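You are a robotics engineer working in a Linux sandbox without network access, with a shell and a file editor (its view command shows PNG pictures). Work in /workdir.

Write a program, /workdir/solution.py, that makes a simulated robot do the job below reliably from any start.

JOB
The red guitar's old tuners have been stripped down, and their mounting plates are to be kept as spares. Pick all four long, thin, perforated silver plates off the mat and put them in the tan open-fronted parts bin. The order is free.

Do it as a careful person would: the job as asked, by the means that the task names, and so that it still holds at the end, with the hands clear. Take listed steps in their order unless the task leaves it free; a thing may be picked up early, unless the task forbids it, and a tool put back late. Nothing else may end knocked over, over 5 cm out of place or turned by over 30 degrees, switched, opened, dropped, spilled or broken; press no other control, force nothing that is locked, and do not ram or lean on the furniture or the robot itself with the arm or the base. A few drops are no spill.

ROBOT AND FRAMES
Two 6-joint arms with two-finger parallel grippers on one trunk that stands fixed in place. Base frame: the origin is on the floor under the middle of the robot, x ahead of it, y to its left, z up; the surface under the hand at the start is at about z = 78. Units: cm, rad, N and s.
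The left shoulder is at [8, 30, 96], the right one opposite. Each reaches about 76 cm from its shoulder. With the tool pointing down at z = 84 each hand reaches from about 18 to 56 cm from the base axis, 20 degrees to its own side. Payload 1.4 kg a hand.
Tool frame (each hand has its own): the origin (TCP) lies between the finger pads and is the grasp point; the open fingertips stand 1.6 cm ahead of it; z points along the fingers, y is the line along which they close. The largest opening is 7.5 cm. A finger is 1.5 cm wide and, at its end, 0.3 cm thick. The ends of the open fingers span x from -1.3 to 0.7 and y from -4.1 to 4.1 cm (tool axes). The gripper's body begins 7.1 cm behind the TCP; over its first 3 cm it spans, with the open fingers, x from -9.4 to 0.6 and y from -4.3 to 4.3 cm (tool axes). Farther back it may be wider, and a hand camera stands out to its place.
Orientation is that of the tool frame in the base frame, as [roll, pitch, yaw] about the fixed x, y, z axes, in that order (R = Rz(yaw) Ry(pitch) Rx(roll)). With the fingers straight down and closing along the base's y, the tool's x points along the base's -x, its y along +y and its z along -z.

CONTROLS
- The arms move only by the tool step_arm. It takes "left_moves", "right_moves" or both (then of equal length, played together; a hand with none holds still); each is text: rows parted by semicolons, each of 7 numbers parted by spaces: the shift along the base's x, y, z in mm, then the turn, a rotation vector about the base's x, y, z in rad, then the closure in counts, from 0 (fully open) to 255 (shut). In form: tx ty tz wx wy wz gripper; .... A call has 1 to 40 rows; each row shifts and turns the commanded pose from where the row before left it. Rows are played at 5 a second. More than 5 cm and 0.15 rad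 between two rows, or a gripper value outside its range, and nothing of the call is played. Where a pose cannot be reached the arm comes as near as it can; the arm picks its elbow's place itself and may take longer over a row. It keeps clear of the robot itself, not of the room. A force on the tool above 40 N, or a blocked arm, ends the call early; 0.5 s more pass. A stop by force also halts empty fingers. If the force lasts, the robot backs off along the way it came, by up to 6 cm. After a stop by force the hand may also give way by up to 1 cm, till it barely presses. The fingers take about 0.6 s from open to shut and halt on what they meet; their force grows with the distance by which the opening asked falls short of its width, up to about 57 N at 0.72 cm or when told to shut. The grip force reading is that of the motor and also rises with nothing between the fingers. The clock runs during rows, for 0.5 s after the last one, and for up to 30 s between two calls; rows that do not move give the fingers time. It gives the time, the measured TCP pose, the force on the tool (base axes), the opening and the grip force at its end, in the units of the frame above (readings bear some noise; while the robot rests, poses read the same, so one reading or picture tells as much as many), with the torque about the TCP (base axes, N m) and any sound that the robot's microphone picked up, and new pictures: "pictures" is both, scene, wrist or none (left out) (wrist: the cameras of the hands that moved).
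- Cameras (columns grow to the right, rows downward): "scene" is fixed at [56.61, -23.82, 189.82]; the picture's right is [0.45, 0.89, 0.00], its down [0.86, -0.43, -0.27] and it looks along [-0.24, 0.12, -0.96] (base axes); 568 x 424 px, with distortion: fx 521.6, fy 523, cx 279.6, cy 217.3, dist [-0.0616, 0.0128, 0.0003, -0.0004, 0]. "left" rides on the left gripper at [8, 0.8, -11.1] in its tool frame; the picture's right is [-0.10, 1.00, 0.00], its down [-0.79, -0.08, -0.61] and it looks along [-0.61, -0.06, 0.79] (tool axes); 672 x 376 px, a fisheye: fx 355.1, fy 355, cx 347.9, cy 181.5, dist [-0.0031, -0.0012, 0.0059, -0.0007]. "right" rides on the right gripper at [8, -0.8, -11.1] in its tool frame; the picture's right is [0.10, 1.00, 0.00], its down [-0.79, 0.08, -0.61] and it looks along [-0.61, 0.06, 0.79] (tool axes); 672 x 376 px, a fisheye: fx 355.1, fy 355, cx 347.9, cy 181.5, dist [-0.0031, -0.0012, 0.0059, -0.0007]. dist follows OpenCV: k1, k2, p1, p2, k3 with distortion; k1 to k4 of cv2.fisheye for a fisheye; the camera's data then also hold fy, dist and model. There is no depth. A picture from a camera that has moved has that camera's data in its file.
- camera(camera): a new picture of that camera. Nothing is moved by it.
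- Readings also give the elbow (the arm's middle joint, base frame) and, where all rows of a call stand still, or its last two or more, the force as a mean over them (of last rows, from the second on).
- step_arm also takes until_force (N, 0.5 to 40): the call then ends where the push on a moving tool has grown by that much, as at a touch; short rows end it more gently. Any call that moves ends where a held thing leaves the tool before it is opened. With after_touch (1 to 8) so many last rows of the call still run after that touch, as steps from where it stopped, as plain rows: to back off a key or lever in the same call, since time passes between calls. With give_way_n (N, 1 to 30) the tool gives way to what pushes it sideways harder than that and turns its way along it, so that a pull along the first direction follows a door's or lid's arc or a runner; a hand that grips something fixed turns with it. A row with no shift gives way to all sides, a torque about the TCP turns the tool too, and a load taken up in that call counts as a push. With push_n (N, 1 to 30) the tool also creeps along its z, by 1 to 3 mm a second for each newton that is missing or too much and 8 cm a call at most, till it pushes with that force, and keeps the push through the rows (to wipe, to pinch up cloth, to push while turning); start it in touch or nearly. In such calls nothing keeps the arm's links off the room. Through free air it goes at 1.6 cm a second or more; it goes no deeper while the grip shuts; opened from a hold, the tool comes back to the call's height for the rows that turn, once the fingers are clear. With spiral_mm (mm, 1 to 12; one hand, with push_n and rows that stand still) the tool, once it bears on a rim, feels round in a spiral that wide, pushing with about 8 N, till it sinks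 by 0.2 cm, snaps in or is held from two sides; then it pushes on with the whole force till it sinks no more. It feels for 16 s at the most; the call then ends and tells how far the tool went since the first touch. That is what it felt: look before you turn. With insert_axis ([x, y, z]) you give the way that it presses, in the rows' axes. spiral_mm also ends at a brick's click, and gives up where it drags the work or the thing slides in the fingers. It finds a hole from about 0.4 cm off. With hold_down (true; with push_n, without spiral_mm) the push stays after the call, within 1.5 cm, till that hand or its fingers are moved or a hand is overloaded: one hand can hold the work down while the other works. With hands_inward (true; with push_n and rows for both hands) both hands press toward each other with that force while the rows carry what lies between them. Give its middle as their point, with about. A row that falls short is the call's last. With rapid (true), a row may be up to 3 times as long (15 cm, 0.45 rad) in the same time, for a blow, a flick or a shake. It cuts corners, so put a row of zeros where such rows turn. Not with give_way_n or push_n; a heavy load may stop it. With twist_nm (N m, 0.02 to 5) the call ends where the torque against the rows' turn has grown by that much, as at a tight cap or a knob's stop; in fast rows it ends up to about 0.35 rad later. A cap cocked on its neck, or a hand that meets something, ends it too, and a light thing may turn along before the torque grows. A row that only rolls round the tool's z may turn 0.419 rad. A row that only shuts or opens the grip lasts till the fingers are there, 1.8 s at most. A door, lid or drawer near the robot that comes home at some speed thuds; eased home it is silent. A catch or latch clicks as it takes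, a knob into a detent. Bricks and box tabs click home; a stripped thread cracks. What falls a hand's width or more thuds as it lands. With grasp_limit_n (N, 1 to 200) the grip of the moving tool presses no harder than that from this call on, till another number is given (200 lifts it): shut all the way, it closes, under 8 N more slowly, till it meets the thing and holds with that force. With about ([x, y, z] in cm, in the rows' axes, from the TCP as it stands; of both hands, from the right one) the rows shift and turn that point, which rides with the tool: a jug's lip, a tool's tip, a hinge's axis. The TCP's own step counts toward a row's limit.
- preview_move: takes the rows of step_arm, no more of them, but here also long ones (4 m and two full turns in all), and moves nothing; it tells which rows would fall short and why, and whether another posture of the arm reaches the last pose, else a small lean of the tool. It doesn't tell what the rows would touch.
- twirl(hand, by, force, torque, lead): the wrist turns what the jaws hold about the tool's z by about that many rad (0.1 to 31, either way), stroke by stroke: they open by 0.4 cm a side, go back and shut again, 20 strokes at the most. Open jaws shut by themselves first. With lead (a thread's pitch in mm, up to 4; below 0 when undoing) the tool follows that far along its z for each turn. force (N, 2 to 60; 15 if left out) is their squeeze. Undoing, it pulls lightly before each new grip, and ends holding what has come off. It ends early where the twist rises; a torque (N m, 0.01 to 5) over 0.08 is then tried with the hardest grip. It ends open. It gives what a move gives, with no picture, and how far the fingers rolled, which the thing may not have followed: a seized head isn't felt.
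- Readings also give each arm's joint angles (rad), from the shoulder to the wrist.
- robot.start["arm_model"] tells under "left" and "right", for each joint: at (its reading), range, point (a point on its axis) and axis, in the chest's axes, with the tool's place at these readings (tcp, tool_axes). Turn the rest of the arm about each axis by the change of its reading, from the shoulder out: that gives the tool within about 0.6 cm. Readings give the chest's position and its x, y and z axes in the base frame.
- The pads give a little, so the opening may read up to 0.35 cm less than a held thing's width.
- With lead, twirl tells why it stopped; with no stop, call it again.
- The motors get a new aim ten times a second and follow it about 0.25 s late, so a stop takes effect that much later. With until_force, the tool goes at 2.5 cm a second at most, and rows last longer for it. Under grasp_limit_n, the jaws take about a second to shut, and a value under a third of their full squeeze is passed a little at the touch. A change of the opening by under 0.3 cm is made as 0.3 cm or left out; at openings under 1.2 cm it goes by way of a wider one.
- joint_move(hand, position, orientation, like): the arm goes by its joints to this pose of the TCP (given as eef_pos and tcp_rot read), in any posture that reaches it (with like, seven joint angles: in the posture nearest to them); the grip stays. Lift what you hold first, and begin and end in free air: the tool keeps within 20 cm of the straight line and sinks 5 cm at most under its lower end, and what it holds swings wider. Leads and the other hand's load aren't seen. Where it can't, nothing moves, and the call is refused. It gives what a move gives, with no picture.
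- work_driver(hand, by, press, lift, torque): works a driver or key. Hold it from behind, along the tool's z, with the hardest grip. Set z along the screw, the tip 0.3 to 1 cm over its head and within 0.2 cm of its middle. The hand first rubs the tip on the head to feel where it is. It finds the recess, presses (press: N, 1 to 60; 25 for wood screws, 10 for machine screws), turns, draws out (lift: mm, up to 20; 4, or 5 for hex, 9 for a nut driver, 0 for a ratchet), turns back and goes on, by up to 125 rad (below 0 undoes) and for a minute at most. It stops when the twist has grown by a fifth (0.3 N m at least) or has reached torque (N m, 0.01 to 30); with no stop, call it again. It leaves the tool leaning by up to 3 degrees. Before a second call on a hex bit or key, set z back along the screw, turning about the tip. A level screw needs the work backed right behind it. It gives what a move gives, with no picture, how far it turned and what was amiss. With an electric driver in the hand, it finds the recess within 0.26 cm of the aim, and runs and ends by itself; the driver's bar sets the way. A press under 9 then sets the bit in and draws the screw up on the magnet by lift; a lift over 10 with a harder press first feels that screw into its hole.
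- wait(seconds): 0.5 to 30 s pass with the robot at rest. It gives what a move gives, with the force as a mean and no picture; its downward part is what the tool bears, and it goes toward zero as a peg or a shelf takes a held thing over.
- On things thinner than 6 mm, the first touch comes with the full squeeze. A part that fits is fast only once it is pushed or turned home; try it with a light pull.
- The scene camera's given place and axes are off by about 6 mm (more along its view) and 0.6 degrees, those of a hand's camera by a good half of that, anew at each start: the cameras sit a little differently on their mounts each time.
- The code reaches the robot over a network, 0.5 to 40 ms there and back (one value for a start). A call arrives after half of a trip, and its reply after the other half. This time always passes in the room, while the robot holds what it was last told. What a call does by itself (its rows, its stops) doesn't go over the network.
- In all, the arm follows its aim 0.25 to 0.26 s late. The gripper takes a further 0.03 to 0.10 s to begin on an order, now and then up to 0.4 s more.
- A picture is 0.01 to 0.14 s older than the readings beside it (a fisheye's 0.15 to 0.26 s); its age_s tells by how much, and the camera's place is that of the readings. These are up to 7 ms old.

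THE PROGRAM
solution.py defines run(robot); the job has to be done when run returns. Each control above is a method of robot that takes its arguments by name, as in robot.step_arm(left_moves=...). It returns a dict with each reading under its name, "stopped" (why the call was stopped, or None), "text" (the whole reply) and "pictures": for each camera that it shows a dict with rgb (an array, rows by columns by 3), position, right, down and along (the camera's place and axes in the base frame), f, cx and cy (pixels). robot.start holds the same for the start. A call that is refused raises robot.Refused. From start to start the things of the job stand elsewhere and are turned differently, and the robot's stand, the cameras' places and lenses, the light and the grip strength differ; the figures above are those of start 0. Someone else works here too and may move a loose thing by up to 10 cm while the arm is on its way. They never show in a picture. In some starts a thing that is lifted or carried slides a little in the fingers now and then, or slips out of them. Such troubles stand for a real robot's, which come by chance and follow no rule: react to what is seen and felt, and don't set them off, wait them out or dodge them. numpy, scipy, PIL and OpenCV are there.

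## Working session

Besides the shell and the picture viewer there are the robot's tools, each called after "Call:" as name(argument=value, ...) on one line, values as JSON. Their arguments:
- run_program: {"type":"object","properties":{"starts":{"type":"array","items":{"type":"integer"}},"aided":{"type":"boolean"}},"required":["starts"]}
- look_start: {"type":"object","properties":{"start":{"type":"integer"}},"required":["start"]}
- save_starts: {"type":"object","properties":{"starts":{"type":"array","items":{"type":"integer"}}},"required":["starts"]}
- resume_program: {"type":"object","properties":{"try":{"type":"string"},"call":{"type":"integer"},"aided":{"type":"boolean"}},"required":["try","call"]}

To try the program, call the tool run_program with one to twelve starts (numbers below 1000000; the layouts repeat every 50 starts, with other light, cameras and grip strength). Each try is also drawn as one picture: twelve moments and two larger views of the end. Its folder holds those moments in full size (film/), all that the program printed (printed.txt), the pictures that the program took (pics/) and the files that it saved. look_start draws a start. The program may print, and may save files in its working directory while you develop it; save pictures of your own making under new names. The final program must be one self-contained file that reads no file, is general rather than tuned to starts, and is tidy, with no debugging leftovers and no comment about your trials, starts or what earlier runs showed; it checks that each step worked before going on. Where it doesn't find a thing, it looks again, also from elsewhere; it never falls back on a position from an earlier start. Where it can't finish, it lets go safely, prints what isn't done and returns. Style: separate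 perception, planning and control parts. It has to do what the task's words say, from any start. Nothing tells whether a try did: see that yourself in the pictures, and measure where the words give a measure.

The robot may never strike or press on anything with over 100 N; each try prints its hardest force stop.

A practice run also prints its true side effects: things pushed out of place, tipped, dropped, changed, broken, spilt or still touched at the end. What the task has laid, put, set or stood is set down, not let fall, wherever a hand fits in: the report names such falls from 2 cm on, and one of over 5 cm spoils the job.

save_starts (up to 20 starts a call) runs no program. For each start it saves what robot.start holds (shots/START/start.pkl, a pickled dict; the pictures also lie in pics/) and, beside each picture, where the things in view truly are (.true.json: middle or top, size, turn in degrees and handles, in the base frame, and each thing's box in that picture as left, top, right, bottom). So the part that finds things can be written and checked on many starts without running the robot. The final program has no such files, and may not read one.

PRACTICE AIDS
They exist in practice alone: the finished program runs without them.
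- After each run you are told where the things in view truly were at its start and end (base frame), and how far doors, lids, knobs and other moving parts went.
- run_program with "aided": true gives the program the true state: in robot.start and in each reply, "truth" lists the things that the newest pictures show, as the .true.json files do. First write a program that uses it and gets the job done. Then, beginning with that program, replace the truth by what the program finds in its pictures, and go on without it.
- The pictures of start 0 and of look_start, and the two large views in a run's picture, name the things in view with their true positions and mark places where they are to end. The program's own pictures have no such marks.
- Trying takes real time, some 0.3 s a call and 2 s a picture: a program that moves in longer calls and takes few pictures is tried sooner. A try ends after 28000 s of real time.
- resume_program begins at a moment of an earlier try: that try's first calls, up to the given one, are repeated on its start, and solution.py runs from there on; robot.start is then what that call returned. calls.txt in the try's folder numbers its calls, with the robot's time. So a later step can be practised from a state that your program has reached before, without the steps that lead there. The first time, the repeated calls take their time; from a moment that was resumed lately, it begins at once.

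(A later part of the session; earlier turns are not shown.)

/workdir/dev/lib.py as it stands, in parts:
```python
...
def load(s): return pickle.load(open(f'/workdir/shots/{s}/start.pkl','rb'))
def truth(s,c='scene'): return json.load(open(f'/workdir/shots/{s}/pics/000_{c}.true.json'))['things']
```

Call:
run_program(starts=[50,51,52,53,54,55,57,58,59,60], aided=true)

```text
start 50: the program ran to its end; ended at 5 s after 1 calls; force stops 0; side effects: none; picture: runs/006_start50/film.png
truly, at the start (base frame, cm): tuner plate middle [31.0, -45.5, 78.2], turned -66.0 degrees; parts bin middle [33.4, -23.7, 84.2], turned -157.0 degrees; tuner plate middle [21.6, -36.8, 78.2], turned -75.0 degrees; tuner plate middle [54.7, -21.4, 78.2], turned -55.0 degrees; tuner plate middle [39.5, -1.6, 78.2], turned -151.0 degrees; red guitar low E-string tuning key middle [19.7, -71.2, 85.0], turned to 0.0 degrees (shut 0.0, open 360.0); red guitar A-string tuning key middle [23.5, -70.6, 84.5], turned to 0.0 degrees (shut 0.0, open 360.0); low E string post middle [21.1, -73.7, 86.7], turned to -0.0 degrees (shut 0.0, open 360.0); low E tuner middle [20.6, -73.7, 85.0], turned to -0.0 degrees (shut -1.0, open 1.0); A tuner middle [24.3, -73.1, 84.4], turned to -0.0 degrees (shut -1.0, open 1.0); A string post middle [24.9, -73.2, 86.2], turned to -0.0 degrees (shut 0.0, open 360.0); loose string post middle [33.1, -65.7, 78.3], turned 151.0 degrees; tuner washer middle [28.2, -73.4, 78.0], turned 37.0 degrees; high E string post middle [21.8, -78.6, 86.7], turned to 0.0 degrees (shut 0.0, open 360.0); B string post middle [25.5, -78.2, 86.2], turned to 0.0 degrees (shut 0.0, open 360.0); G string post middle [29.4, -77.9, 85.7], turned to 0.0 degrees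 (shut 0.0, open 360.0)
truly, at the end (base frame, cm): tuner plate middle [31.0, -45.5, 78.2], turned -66.0 degrees; parts bin middle [33.4, -23.7, 84.2], turned -157.0 degrees; tuner plate middle [21.6, -36.8, 78.2], turned -75.0 degrees; tuner plate middle [54.7, -21.4, 78.2], turned -55.0 degrees; tuner plate middle [39.5, -1.6, 78.2], turned -151.0 degrees; red guitar low E-string tuning key middle [19.7, -71.2, 85.0], turned to 0.0 degrees (shut 0.0, open 360.0); low E string post middle [21.1, -73.7, 86.7], turned to -0.0 degrees (shut 0.0, open 360.0); low E tuner middle [20.6, -73.7, 85.0], turned to -0.0 degrees (shut -1.0, open 1.0); red guitar A-string tuning key middle [23.5, -70.6, 84.5], turned to 0.0 degrees (shut 0.0, open 360.0); A string post middle [24.9, -73.2, 86.2], turned to -0.0 degrees (shut 0.0, open 360.0); A tuner middle [24.3, -73.1, 84.4], turned to -0.0 degrees (shut -1.0, open 1.0); red guitar D-string tuning key middle [27.3, -69.9, 83.9], turned to 0.0 degrees (shut 0.0, open 360.0); D string post middle [28.7, -72.5, 85.7], turned to -0.0 degrees (shut 0.0, open 360.0); B string post middle [25.5, -78.2, 86.2], turned to 0.0 degrees (shut 0.0, open 360.0); G string post middle [29.4, -77.9, 85.7], turned to 0.0 degrees (shut 0.0, open 360.0); tuner washer middle [27.6, -70.5, 78.0], turned 94.0 degrees
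truly, parts that move: red guitar low E-string tuning key turns from 0 (shut) to 360 (open) degrees: 0 at the start, 0 to 0 on the way, 0 at the end; red guitar A-string tuning key turns from 0 (shut) to 360 (open) degrees: 0 at the start, 0 to 0 on the way, 0 at the end; low E string post turns from 0 (shut) to 360 (open) degrees: -0 at the start, -0 to -0 on the way, -0 at the end; low E tuner turns from -1 (shut) to 1 (open) degrees: -0 at the start, -0 to -0 on the way, -0 at the end; A tuner turns from -1 (shut) to 1 (open) degrees: -0 at the start, -0 to -0 on the way, -0 at the end; A string post turns from 0 (shut) to 360 (open) degrees: -0 at the start, -0 to -0 on the way, -0 at the end; high E string post turns from 0 (shut) to 360 (open) degrees: 0 at the start, 0 to 0 on the way, 0 at the end; B string post turns from 0 (shut) to 360 (open) degrees: 0 at the start, 0 to 0 on the way, 0 at the end
None [12.31, 66.95, 98.93] [12.55, -66.83, 99.13]

start 51: the program ran to its end; ended at 5 s after 1 calls; force stops 0; side effects: none; picture: runs/006_start51/film.png
truly, at the start (base frame, cm): tuner plate middle [48.3, -24.9, 78.2], turned 18.0 degrees; parts bin middle [44.5, -9.0, 84.2], turned 76.0 degrees; tuner plate middle [27.4, -20.9, 78.2], turned -90.0 degrees; tuner plate middle [62.7, 6.1, 78.2], turned 169.0 degrees; tuner plate middle [38.2, 9.6, 78.2], turned 128.0 degrees; stock tuner key middle [40.2, -11.7, 79.6], turned to 0.0 degrees (shut 0.0, open 360.0); stock tuner key middle [36.8, -10.7, 79.6], turned to 0.0 degrees (shut 0.0, open 360.0); stock tuner middle [40.6, -9.4, 79.5], turned -49.0 degrees; stock tuner middle [36.4, -8.4, 79.5], turned -31.0 degrees; stock tuner key middle [41.9, -6.4, 79.6], turned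 to 0.0 degrees (shut 0.0, open 360.0); stock tuner key middle [38.5, -5.3, 79.6], turned to 0.0 degrees (shut 0.0, open 360.0); stock tuner middle [41.9, -4.1, 79.5], turned -40.0 degrees; stock tuner middle [37.8, -3.1, 79.5], turned -22.0 degrees; steel parts dish middle [66.0, 22.0, 80.1], turned -90.0 degrees; polishing cloth middle [64.0, 48.0, 78.7], its own corners [[55.2, 53.3, 78.3], [57.1, 39.8, 78.6], [72.9, 41.7, 78.7], [70.8, 56.5, 78.4]], 95% lying open; loose string post middle [73.9, -27.4, 78.3], turned -151.0 degrees
truly, at the end (base frame, cm): tuner plate middle [48.3, -24.9, 78.2], turned 18.0 degrees; parts bin middle [44.5, -9.0, 84.2], turned 76.0 degrees; tuner plate middle [27.4, -20.9, 78.2], turned -90.0 degrees; tuner plate middle [62.7, 6.1, 78.2], turned 169.0 degrees; tuner plate middle [38.2, 9.6, 78.2], turned 128.0 degrees; red cutaway guitar middle [54.2, -79.4, 83.3], turned -128.0 degrees
truly, parts that move: stock tuner key turns from 0 (shut) to 360 (open) degrees: 0 at the start, 0 to 0 on the way, 0 at the end; stock tuner key turns from 0 (shut) to 360 (open) degrees: 0 at the start, 0 to 0 on the way, 0 at the end; stock tuner key turns from 0 (shut) to 360 (open) degrees: 0 at the start, 0 to 0 on the way, 0 at the end; stock tuner key turns from 0 (shut) to 360 (open) degrees: 0 at the start, 0 to 0 on the way, 0 at the end
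None [12.4, 66.63, 99.04] [12.32, -66.93, 99.2]

start 52: the program ran to its end; ended at 5 s after 1 calls; force stops 0; side effects: none; picture: runs/006_start52/film.png
truly, at the start (base frame, cm): tuner plate middle [62.0, -19.1, 78.2], turned 176.0 degrees; parts bin middle [49.9, -0.5, 84.2], turned -97.0 degrees; tuner plate middle [35.4, -16.0, 78.2], turned -22.0 degrees; tuner plate middle [56.1, 16.7, 78.2], turned -85.0 degrees; tuner plate middle [45.6, 30.1, 78.2], turned -106.0 degrees; stock tuner middle [53.2, -5.0, 79.5], turned 148.0 degrees; stock tuner middle [57.3, -5.4, 79.5], turned 166.0 degrees; stock tuner key middle [52.8, -2.7, 79.6], turned to 0.0 degrees (shut 0.0, open 360.0); stock tuner key middle [53.8, 2.7, 79.6], turned to 0.0 degrees (shut 0.0, open 360.0); steel parts dish middle [71.0, 32.0, 80.1], turned -90.0 degrees; stock tuner key middle [56.3, -3.3, 79.6], turned to 0.0 degrees (shut 0.0, open 360.0); stock tuner middle [53.8, 0.4, 79.5], turned 139.0 degrees; stock tuner key middle [57.3, 2.2, 79.6], turned to 0.0 degrees (shut 0.0, open 360.0); stock tuner middle [58.0, 0.0, 79.5], turned 157.0 degrees; red guitar low E-string tuning key middle [74.3, -41.4, 85.0], turned to 0.0 degrees (shut 0.0, open 360.0); red guitar A-string tuning key middle [76.5, -38.3, 84.5], turned to 0.0 degrees (shut 0.0, open 360.0)
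truly, at the end (base frame, cm): tuner plate middle [62.0, -19.1, 78.2], turned 176.0 degrees; parts bin middle [49.9, -0.5, 84.2], turned -97.0 degrees; tuner plate middle [35.4, -16.0, 78.2], turned -22.0 degrees; tuner plate middle [56.1, 16.7, 78.2], turned -85.0 degrees; tuner plate middle [45.6, 30.1, 78.2], turned -106.0 degrees; red guitar's saddle middle [39.7, -94.8, 88.3], turned -128.0 degrees; red cutaway guitar middle [59.2, -69.4, 83.3], turned -128.0 degrees
truly, parts that move: stock tuner key turns from 0 (shut) to 360 (open) degrees: 0 at the start, 0 to 0 on the way, 0 at the end; stock tuner key turns from 0 (shut) to 360 (open) degrees: 0 at the start, 0 to 0 on the way, 0 at the end; stock tuner key turns from 0 (shut) to 360 (open) degrees: 0 at the start, 0 to 0 on the way, 0 at the end; stock tuner key turns from 0 (shut) to 360 (open) degrees: 0 at the start, 0 to 0 on the way, 0 at the end; red guitar low E-string tuning key turns from 0 (shut) to 360 (open) degrees: 0 at the start, 0 to 0 on the way, 0 at the end; red guitar A-string tuning key turns from 0 (shut) to 360 (open) degrees: 0 at the start, 0 to 0 on the way, 0 at the end
None [12.47, 66.86, 99.1] [12.28, -66.87, 99.06]

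start 53: the program ran to its end; ended at 5 s after 1 calls; force stops 0; side effects: none; picture: runs/006_start53/film.png
truly, at the start (base frame, cm): tuner plate middle [61.2, -11.8, 78.2], turned -13.0 degrees; parts bin middle [45.8, 4.1, 84.2], turned -96.0 degrees; tuner plate middle [46.0, -7.6, 78.2], turned 177.0 degrees; tuner plate middle [50.1, 28.5, 78.2], turned -146.0 degrees; tuner plate middle [38.1, 22.6, 78.2], turned 113.0 degrees; stock tuner key middle [49.6, 7.4, 79.6], turned to 0.0 degrees (shut 0.0, open 360.0); stock tuner middle [49.6, 5.1, 79.5], turned 139.0 degrees; stock tuner key middle [53.1, 6.9, 79.6], turned to 0.0 degrees (shut 0.0, open 360.0); steel parts dish middle [66.0, 37.0, 80.1], turned -90.0 degrees; stock tuner middle [53.9, 4.7, 79.5], turned 157.0 degrees; red guitar low E-string tuning key middle [69.3, -36.4, 85.0], turned to 0.0 degrees (shut 0.0, open 360.0); stock tuner key middle [48.7, 1.9, 79.6], turned to 0.0 degrees (shut 0.0, open 360.0); stock tuner middle [49.1, -0.3, 79.5], turned 148.0 degrees; red guitar A-string tuning key middle [71.5, -33.3, 84.5], turned to 0.0 degrees (shut 0.0, open 360.0); stock tuner key middle [52.2, 1.3, 79.6], turned to 0.0 degrees (shut 0.0, open 360.0); low E tuner middle [71.6, -37.6, 85.0], turned to -0.0 degrees (shut -1.0, open 1.0)
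truly, at the end (base frame, cm): tuner plate middle [61.2, -11.8, 78.2], turned -13.0 degrees; parts bin middle [45.8, 4.1, 84.2], turned -96.0 degrees; tuner plate middle [46.0, -7.6, 78.2], turned 177.0 degrees; tuner plate middle [50.1, 28.5, 78.2], turned -146.0 degrees; tuner plate middle [38.1, 22.6, 78.2], turned 113.0 degrees; red guitar's saddle middle [34.7, -89.8, 88.3], turned -128.0 degrees; red cutaway guitar middle [54.2, -64.4, 83.3], turned -128.0 degrees
truly, parts that move: stock tuner key turns from 0 (shut) to 360 (open) degrees: 0 at the start, 0 to 0 on the way, 0 at the end; stock tuner key turns from 0 (shut) to 360 (open) degrees: 0 at the start, 0 to 0 on the way, 0 at the end; red guitar low E-string tuning key turns from 0 (shut) to 360 (open) degrees: 0 at the start, 0 to 0 on the way, 0 at the end; stock tuner key turns from 0 (shut) to 360 (open) degrees: 0 at the start, 0 to 0 on the way, 0 at the end; red guitar A-string tuning key turns from 0 (shut) to 360 (open) degrees: 0 at the start, 0 to 0 on the way, 0 at the end; stock tuner key turns from 0 (shut) to 360 (open) degrees: 0 at the start, 0 to 0 on the way, 0 at the end; low E tuner turns from -1 (shut) to 1 (open) degrees: -0 at the start, -0 to -0 on the way, -0 at the end
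None [12.24, 66.82, 99.04] [12.65, -66.79, 99.24]

start 54: the program ran to its end; ended at 5 s after 1 calls; force stops 0; side effects: none; picture: runs/006_start54/film.png
truly, at the start (base frame, cm): tuner plate middle [59.8, -12.5, 78.2], turned -16.0 degrees; parts bin middle [51.5, 5.2, 84.2], turned 97.0 degrees; tuner plate middle [45.7, -9.7, 78.2], turned 3.0 degrees; tuner plate middle [68.1, 22.8, 78.2], turned -143.0 degrees; tuner plate middle [39.6, 32.2, 78.2], turned 12.0 degrees; stock tuner middle [43.1, 8.2, 79.5], turned 0.0 degrees; stock tuner middle [47.3, 8.8, 79.5], turned -18.0 degrees; stock tuner key middle [44.6, 6.4, 79.6], turned to 0.0 degrees (shut 0.0, open 360.0); stock tuner key middle [48.1, 6.6, 79.6], turned to 0.0 degrees (shut 0.0, open 360.0); stock tuner middle [43.8, 2.8, 79.5], turned -9.0 degrees; stock tuner middle [48.0, 3.4, 79.5], turned -28.0 degrees; stock tuner key middle [45.0, 0.8, 79.6], turned to 0.0 degrees (shut 0.0, open 360.0); stock tuner key middle [48.5, 1.1, 79.6], turned to 0.0 degrees (shut 0.0, open 360.0); steel parts dish middle [71.0, 37.0, 80.1], turned -90.0 degrees; red guitar low E-string tuning key middle [74.3, -36.4, 85.0], turned to 0.0 degrees (shut 0.0, open 360.0); red guitar A-string tuning key middle [76.5, -33.3, 84.5], turned to 0.0 degrees (shut 0.0, open 360.0)
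truly, at the end (base frame, cm): tuner plate middle [59.8, -12.5, 78.2], turned -16.0 degrees; parts bin middle [51.5, 5.2, 84.2], turned 97.0 degrees; tuner plate middle [45.7, -9.7, 78.2], turned 3.0 degrees; tuner plate middle [68.1, 22.8, 78.2], turned -143.0 degrees; tuner plate middle [39.6, 32.2, 78.2], turned 12.0 degrees; red guitar's saddle middle [39.7, -89.8, 88.3], turned -128.0 degrees; red cutaway guitar middle [59.2, -64.4, 83.3], turned -128.0 degrees
truly, parts that move: stock tuner key turns from 0 (shut) to 360 (open) degrees: 0 at the start, 0 to 0 on the way, 0 at the end; stock tuner key turns from 0 (shut) to 360 (open) degrees: 0 at the start, 0 to 0 on the way, 0 at the end; stock tuner key turns from 0 (shut) to 360 (open) degrees: 0 at the start, 0 to 0 on the way, 0 at the end; stock tuner key turns from 0 (shut) to 360 (open) degrees: 0 at the start, 0 to 0 on the way, 0 at the end; red guitar low E-string tuning key turns from 0 (shut) to 360 (open) degrees: 0 at the start, 0 to 0 on the way, 0 at the end; red guitar A-string tuning key turns from 0 (shut) to 360 (open) degrees: 0 at the start, 0 to 0 on the way, 0 at the end
None [12.23, 66.95, 99.15] [12.51, -66.76, 99.08]

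start 55: the program ran to its end; ended at 5 s after 1 calls; force stops 0; side effects: none; picture: runs/006_start55/film.png
truly, at the start (base frame, cm): tuner plate middle [50.6, -18.1, 78.2], turned 81.0 degrees; parts bin middle [44.8, -2.9, 84.2], turned 89.0 degrees; tuner plate middle [42.6, -17.8, 78.2], turned -90.0 degrees; tuner plate middle [41.6, 29.3, 78.2], turned -137.0 degrees; tuner plate middle [43.1, 14.5, 78.2], turned 98.0 degrees; stock tuner key middle [41.2, -6.5, 79.6], turned to 0.0 degrees (shut 0.0, open 360.0); stock tuner key middle [37.7, -6.3, 79.6], turned to 0.0 degrees (shut 0.0, open 360.0); stock tuner middle [41.0, -4.2, 79.5], turned -36.0 degrees; stock tuner middle [36.8, -4.2, 79.5], turned -18.0 degrees; steel parts dish middle [66.0, 27.0, 80.1], turned -90.0 degrees; stock tuner middle [36.9, 1.3, 79.5], turned -9.0 degrees; stock tuner middle [41.1, 1.2, 79.5], turned -27.0 degrees; stock tuner key middle [41.7, -1.0, 79.6], turned to 0.0 degrees (shut 0.0, open 360.0); stock tuner key middle [38.2, -0.7, 79.6], turned to 0.0 degrees (shut 0.0, open 360.0); red guitar low E-string tuning key middle [69.3, -46.4, 85.0], turned to 0.0 degrees (shut 0.0, open 360.0); red guitar A-string tuning key middle [71.5, -43.3, 84.5], turned to 0.0 degrees (shut 0.0, open 360.0)
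truly, at the end (base frame, cm): tuner plate middle [50.6, -18.1, 78.2], turned 81.0 degrees; parts bin middle [44.8, -2.9, 84.2], turned 89.0 degrees; tuner plate middle [42.6, -17.8, 78.2], turned -90.0 degrees; tuner plate middle [41.6, 29.3, 78.2], turned -137.0 degrees; tuner plate middle [43.1, 14.5, 78.2], turned 98.0 degrees; red cutaway guitar middle [54.2, -74.4, 83.3], turned -128.0 degrees
truly, parts that move: stock tuner key turns from 0 (shut) to 360 (open) degrees: 0 at the start, 0 to 0 on the way, 0 at the end; stock tuner key turns from 0 (shut) to 360 (open) degrees: 0 at the start, 0 to 0 on the way, 0 at the end; stock tuner key turns from 0 (shut) to 360 (open) degrees: 0 at the start, 0 to 0 on the way, 0 at the end; stock tuner key turns from 0 (shut) to 360 (open) degrees: 0 at the start, 0 to 0 on the way, 0 at the end; red guitar low E-string tuning key turns from 0 (shut) to 360 (open) degrees: 0 at the start, 0 to 0 on the way, 0 at the end; red guitar A-string tuning key turns from 0 (shut) to 360 (open) degrees: 0 at the start, 0 to 0 on the way, 0 at the end
None [12.21, 67.02, 99.06] [12.39, -67.04, 99.0]

start 57: the program ran to its end; ended at 5 s after 1 calls; force stops 0; side effects: none; picture: runs/006_start57/film.png
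truly, at the start (base frame, cm): tuner plate middle [48.8, -15.5, 78.2], turned -9.0 degrees; parts bin middle [42.5, 4.7, 84.2], turned -9.0 degrees; tuner plate middle [29.4, -13.8, 78.2], turned 148.0 degrees; tuner plate middle [45.3, 24.6, 78.2], turned -162.0 degrees; tuner plate middle [28.2, 25.5, 78.2], turned -73.0 degrees; stock tuner key middle [40.1, 12.2, 79.6], turned to 0.0 degrees (shut 0.0, open 360.0); stock tuner middle [42.3, 12.8, 79.5], turned -116.0 degrees; stock tuner key middle [45.6, 11.0, 79.6], turned to 0.0 degrees (shut 0.0, open 360.0); stock tuner middle [47.7, 11.9, 79.5], turned -107.0 degrees; stock tuner key middle [39.4, 8.7, 79.6], turned to 0.0 degrees (shut 0.0, open 360.0); stock tuner middle [41.7, 8.6, 79.5], turned -134.0 degrees; stock tuner key middle [44.8, 7.5, 79.6], turned to 0.0 degrees (shut 0.0, open 360.0); stock tuner middle [47.1, 7.8, 79.5], turned -125.0 degrees; steel parts dish middle [66.0, 32.0, 80.1], turned -90.0 degrees; red guitar low E-string tuning key middle [69.3, -41.4, 85.0], turned to 0.0 degrees (shut 0.0, open 360.0); red guitar A-string tuning key middle [71.5, -38.3, 84.5], turned to 0.0 degrees (shut 0.0, open 360.0)
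truly, at the end (base frame, cm): tuner plate middle [48.8, -15.5, 78.2], turned -9.0 degrees; parts bin middle [42.5, 4.7, 84.2], turned -9.0 degrees; tuner plate middle [29.4, -13.8, 78.2], turned 148.0 degrees; tuner plate middle [45.3, 24.6, 78.2], turned -162.0 degrees; tuner plate middle [28.2, 25.5, 78.2], turned -73.0 degrees; red guitar's saddle middle [34.7, -94.8, 88.3], turned -128.0 degrees; red cutaway guitar middle [54.2, -69.4, 83.3], turned -128.0 degrees
truly, parts that move: stock tuner key turns from 0 (shut) to 360 (open) degrees: 0 at the start, 0 to 0 on the way, 0 at the end; stock tuner key turns from 0 (shut) to 360 (open) degrees: 0 at the start, 0 to 0 on the way, 0 at the end; stock tuner key turns from 0 (shut) to 360 (open) degrees: 0 at the start, 0 to 0 on the way, 0 at the end; stock tuner key turns from 0 (shut) to 360 (open) degrees: 0 at the start, 0 to 0 on the way, 0 at the end; red guitar low E-string tuning key turns from 0 (shut) to 360 (open) degrees: 0 at the start, 0 to 0 on the way, 0 at the end; red guitar A-string tuning key turns from 0 (shut) to 360 (open) degrees: 0 at the start, 0 to 0 on the way, 0 at the end
None [12.5, 66.95, 99.08] [12.27, -67.0, 98.9]

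start 58: the program ran to its end; ended at 5 s after 1 calls; force stops 0; side effects: none; picture: runs/006_start58/film.png
truly, at the start (base frame, cm): tuner plate middle [61.6, -12.9, 78.2], turned -172.0 degrees; parts bin middle [44.0, 1.2, 84.2], turned -82.0 degrees; tuner plate middle [32.7, -12.6, 78.2], turned 180.0 degrees; tuner plate middle [52.7, 21.1, 78.2], turned 91.0 degrees; tuner plate middle [40.0, 17.3, 78.2], turned -139.0 degrees; stock tuner key middle [46.9, 5.3, 79.6], turned to 0.0 degrees (shut 0.0, open 360.0); stock tuner key middle [50.4, 5.7, 79.6], turned to 0.0 degrees (shut 0.0, open 360.0); steel parts dish middle [66.0, 32.0, 80.1], turned -90.0 degrees; stock tuner middle [47.5, 3.1, 79.5], turned 154.0 degrees; stock tuner middle [48.3, -2.3, 79.5], turned 163.0 degrees; stock tuner middle [51.7, 3.8, 79.5], turned 172.0 degrees; red guitar low E-string tuning key middle [69.3, -41.4, 85.0], turned to 0.0 degrees (shut 0.0, open 360.0); stock tuner middle [52.5, -1.6, 79.5], turned -179.0 degrees; stock tuner key middle [47.4, -0.2, 79.6], turned to 0.0 degrees (shut 0.0, open 360.0); red guitar A-string tuning key middle [71.5, -38.3, 84.5], turned to 0.0 degrees (shut 0.0, open 360.0); stock tuner key middle [50.9, 0.1, 79.6], turned to 0.0 degrees (shut 0.0, open 360.0)
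truly, at the end (base frame, cm): tuner plate middle [61.6, -12.9, 78.2], turned -172.0 degrees; parts bin middle [44.0, 1.2, 84.2], turned -82.0 degrees; tuner plate middle [32.7, -12.6, 78.2], turned 180.0 degrees; tuner plate middle [52.7, 21.1, 78.2], turned 91.0 degrees; tuner plate middle [40.0, 17.3, 78.2], turned -139.0 degrees; red guitar's saddle middle [34.7, -94.8, 88.3], turned -128.0 degrees; red cutaway guitar middle [54.2, -69.4, 83.3], turned -128.0 degrees
truly, parts that move: stock tuner key turns from 0 (shut) to 360 (open) degrees: 0 at the start, 0 to 0 on the way, 0 at the end; stock tuner key turns from 0 (shut) to 360 (open) degrees: 0 at the start, 0 to 0 on the way, 0 at the end; red guitar low E-string tuning key turns from 0 (shut) to 360 (open) degrees: 0 at the start, 0 to 0 on the way, 0 at the end; stock tuner key turns from 0 (shut) to 360 (open) degrees: 0 at the start, 0 to 0 on the way, 0 at the end; red guitar A-string tuning key turns from 0 (shut) to 360 (open) degrees: 0 at the start, 0 to 0 on the way, 0 at the end; stock tuner key turns from 0 (shut) to 360 (open) degrees: 0 at the start, 0 to 0 on the way, 0 at the end
None [12.45, 66.7, 99.03] [12.39, -66.8, 99.24]

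start 59: the program ran to its end; ended at 5 s after 1 calls; force stops 0; side effects: none; picture: runs/006_start59/film.png
truly, at the start (base frame, cm): tuner plate middle [52.4, -7.1, 78.2], turned 166.0 degrees; parts bin middle [51.8, 9.3, 84.2], turned 103.0 degrees; tuner plate middle [30.1, -8.6, 78.2], turned 4.0 degrees; tuner plate middle [54.7, 38.3, 78.2], turned 78.0 degrees; tuner plate middle [45.9, 25.5, 78.2], turned 173.0 degrees; stock tuner middle [43.2, 11.5, 79.5], turned 5.0 degrees; stock tuner middle [47.2, 12.4, 79.5], turned -13.0 degrees; stock tuner key middle [44.8, 9.8, 79.6], turned to 0.0 degrees (shut 0.0, open 360.0); stock tuner key middle [48.3, 10.4, 79.6], turned to 0.0 degrees (shut 0.0, open 360.0); stock tuner middle [44.4, 6.1, 79.5], turned -4.0 degrees; stock tuner middle [48.5, 7.1, 79.5], turned -22.0 degrees; stock tuner key middle [45.8, 4.3, 79.6], turned to 0.0 degrees (shut 0.0, open 360.0); stock tuner key middle [49.2, 4.9, 79.6], turned to 0.0 degrees (shut 0.0, open 360.0); steel parts dish middle [66.0, 37.0, 80.1], turned -90.0 degrees; red guitar low E-string tuning key middle [69.3, -36.4, 85.0], turned to 0.0 degrees (shut 0.0, open 360.0); red guitar A-string tuning key middle [71.5, -33.3, 84.5], turned to 0.0 degrees (shut 0.0, open 360.0)
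truly, at the end (base frame, cm): tuner plate middle [52.4, -7.1, 78.2], turned 166.0 degrees; parts bin middle [51.8, 9.3, 84.2], turned 103.0 degrees; tuner plate middle [30.1, -8.6, 78.2], turned 4.0 degrees; tuner plate middle [54.7, 38.3, 78.2], turned 78.0 degrees; tuner plate middle [45.9, 25.5, 78.2], turned 173.0 degrees; red guitar's saddle middle [34.7, -89.8, 88.3], turned -128.0 degrees; red cutaway guitar middle [54.2, -64.4, 83.3], turned -128.0 degrees
truly, parts that move: stock tuner key turns from 0 (shut) to 360 (open) degrees: 0 at the start, 0 to 0 on the way, 0 at the end; stock tuner key turns from 0 (shut) to 360 (open) degrees: 0 at the start, 0 to 0 on the way, 0 at the end; stock tuner key turns from 0 (shut) to 360 (open) degrees: 0 at the start, 0 to 0 on the way, 0 at the end; stock tuner key turns from 0 (shut) to 360 (open) degrees: 0 at the start, 0 to 0 on the way, 0 at the end; red guitar low E-string tuning key turns from 0 (shut) to 360 (open) degrees: 0 at the start, 0 to 0 on the way, 0 at the end; red guitar A-string tuning key turns from 0 (shut) to 360 (open) degrees: 0 at the start, 0 to 0 on the way, 0 at the end
None [12.34, 67.0, 99.11] [12.23, -66.71, 98.85]

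start 60: the program ran to its end; ended at 5 s after 1 calls; force stops 0; side effects: none; picture: runs/006_start60/film.png
truly, at the start (base frame, cm): tuner plate middle [58.2, -20.2, 78.2], turned 11.0 degrees; parts bin middle [51.0, -6.0, 84.2], turned -94.0 degrees; tuner plate middle [32.9, -16.1, 78.2], turned 101.0 degrees; tuner plate middle [47.3, 8.8, 78.2], turned -165.0 degrees; tuner plate middle [30.0, 5.9, 78.2], turned -146.0 degrees; stock tuner middle [54.4, -10.3, 79.5], turned 150.0 degrees; stock tuner key middle [54.0, -8.1, 79.6], turned to 0.0 degrees (shut 0.0, open 360.0); steel parts dish middle [66.0, 27.0, 80.1], turned -90.0 degrees; stock tuner middle [58.6, -10.6, 79.5], turned 168.0 degrees; stock tuner key middle [57.5, -8.6, 79.6], turned to 0.0 degrees (shut 0.0, open 360.0); stock tuner middle [54.8, -4.9, 79.5], turned 141.0 degrees; stock tuner middle [59.0, -5.2, 79.5], turned 159.0 degrees; stock tuner key middle [54.8, -2.6, 79.6], turned to 0.0 degrees (shut 0.0, open 360.0); red guitar low E-string tuning key middle [69.3, -46.4, 85.0], turned to 0.0 degrees (shut 0.0, open 360.0); stock tuner key middle [58.2, -3.0, 79.6], turned to 0.0 degrees (shut 0.0, open 360.0); red guitar A-string tuning key middle [71.5, -43.3, 84.5], turned to 0.0 degrees (shut 0.0, open 360.0)
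truly, at the end (base frame, cm): tuner plate middle [58.2, -20.2, 78.2], turned 11.0 degrees; parts bin middle [51.0, -6.0, 84.2], turned -94.0 degrees; tuner plate middle [32.9, -16.1, 78.2], turned 101.0 degrees; tuner plate middle [47.3, 8.8, 78.2], turned -165.0 degrees; tuner plate middle [30.0, 5.9, 78.2], turned -146.0 degrees; red cutaway guitar middle [54.2, -74.4, 83.3], turned -128.0 degrees
truly, parts that move: stock tuner key turns from 0 (shut) to 360 (open) degrees: 0 at the start, 0 to 0 on the way, 0 at the end; stock tuner key turns from 0 (shut) to 360 (open) degrees: 0 at the start, 0 to 0 on the way, 0 at the end; stock tuner key turns from 0 (shut) to 360 (open) degrees: 0 at the start, 0 to 0 on the way, 0 at the end; red guitar low E-string tuning key turns from 0 (shut) to 360 (open) degrees: 0 at the start, 0 to 0 on the way, 0 at the end; stock tuner key turns from 0 (shut) to 360 (open) degrees: 0 at the start, 0 to 0 on the way, 0 at the end; red guitar A-string tuning key turns from 0 (shut) to 360 (open) degrees: 0 at the start, 0 to 0 on the way, 0 at the end
None [12.41, 66.74, 98.96] [12.51, -66.75, 99.06]
```

```bash
cd /workdir
ls runs/006_start50; python3 - <<'EOF'
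import pickle,glob,cv2,numpy as np
ims=[]
for f in sorted(glob.glob('/workdir/runs/006_*/park.pkl'))[:9]:
    r=pickle.load(open(f,'rb')); ims.append(r['pictures']['scene']['rgb'][:,:,::-1])
cv2.imwrite('/workdir/dev/a.png',np.vstack([np.hstack(ims[i:i+3]) for i in (0,3,6)]))
EOF
```

```text
calls.txt
film
film.png
park.pkl
pics
printed.txt
solution.py
```

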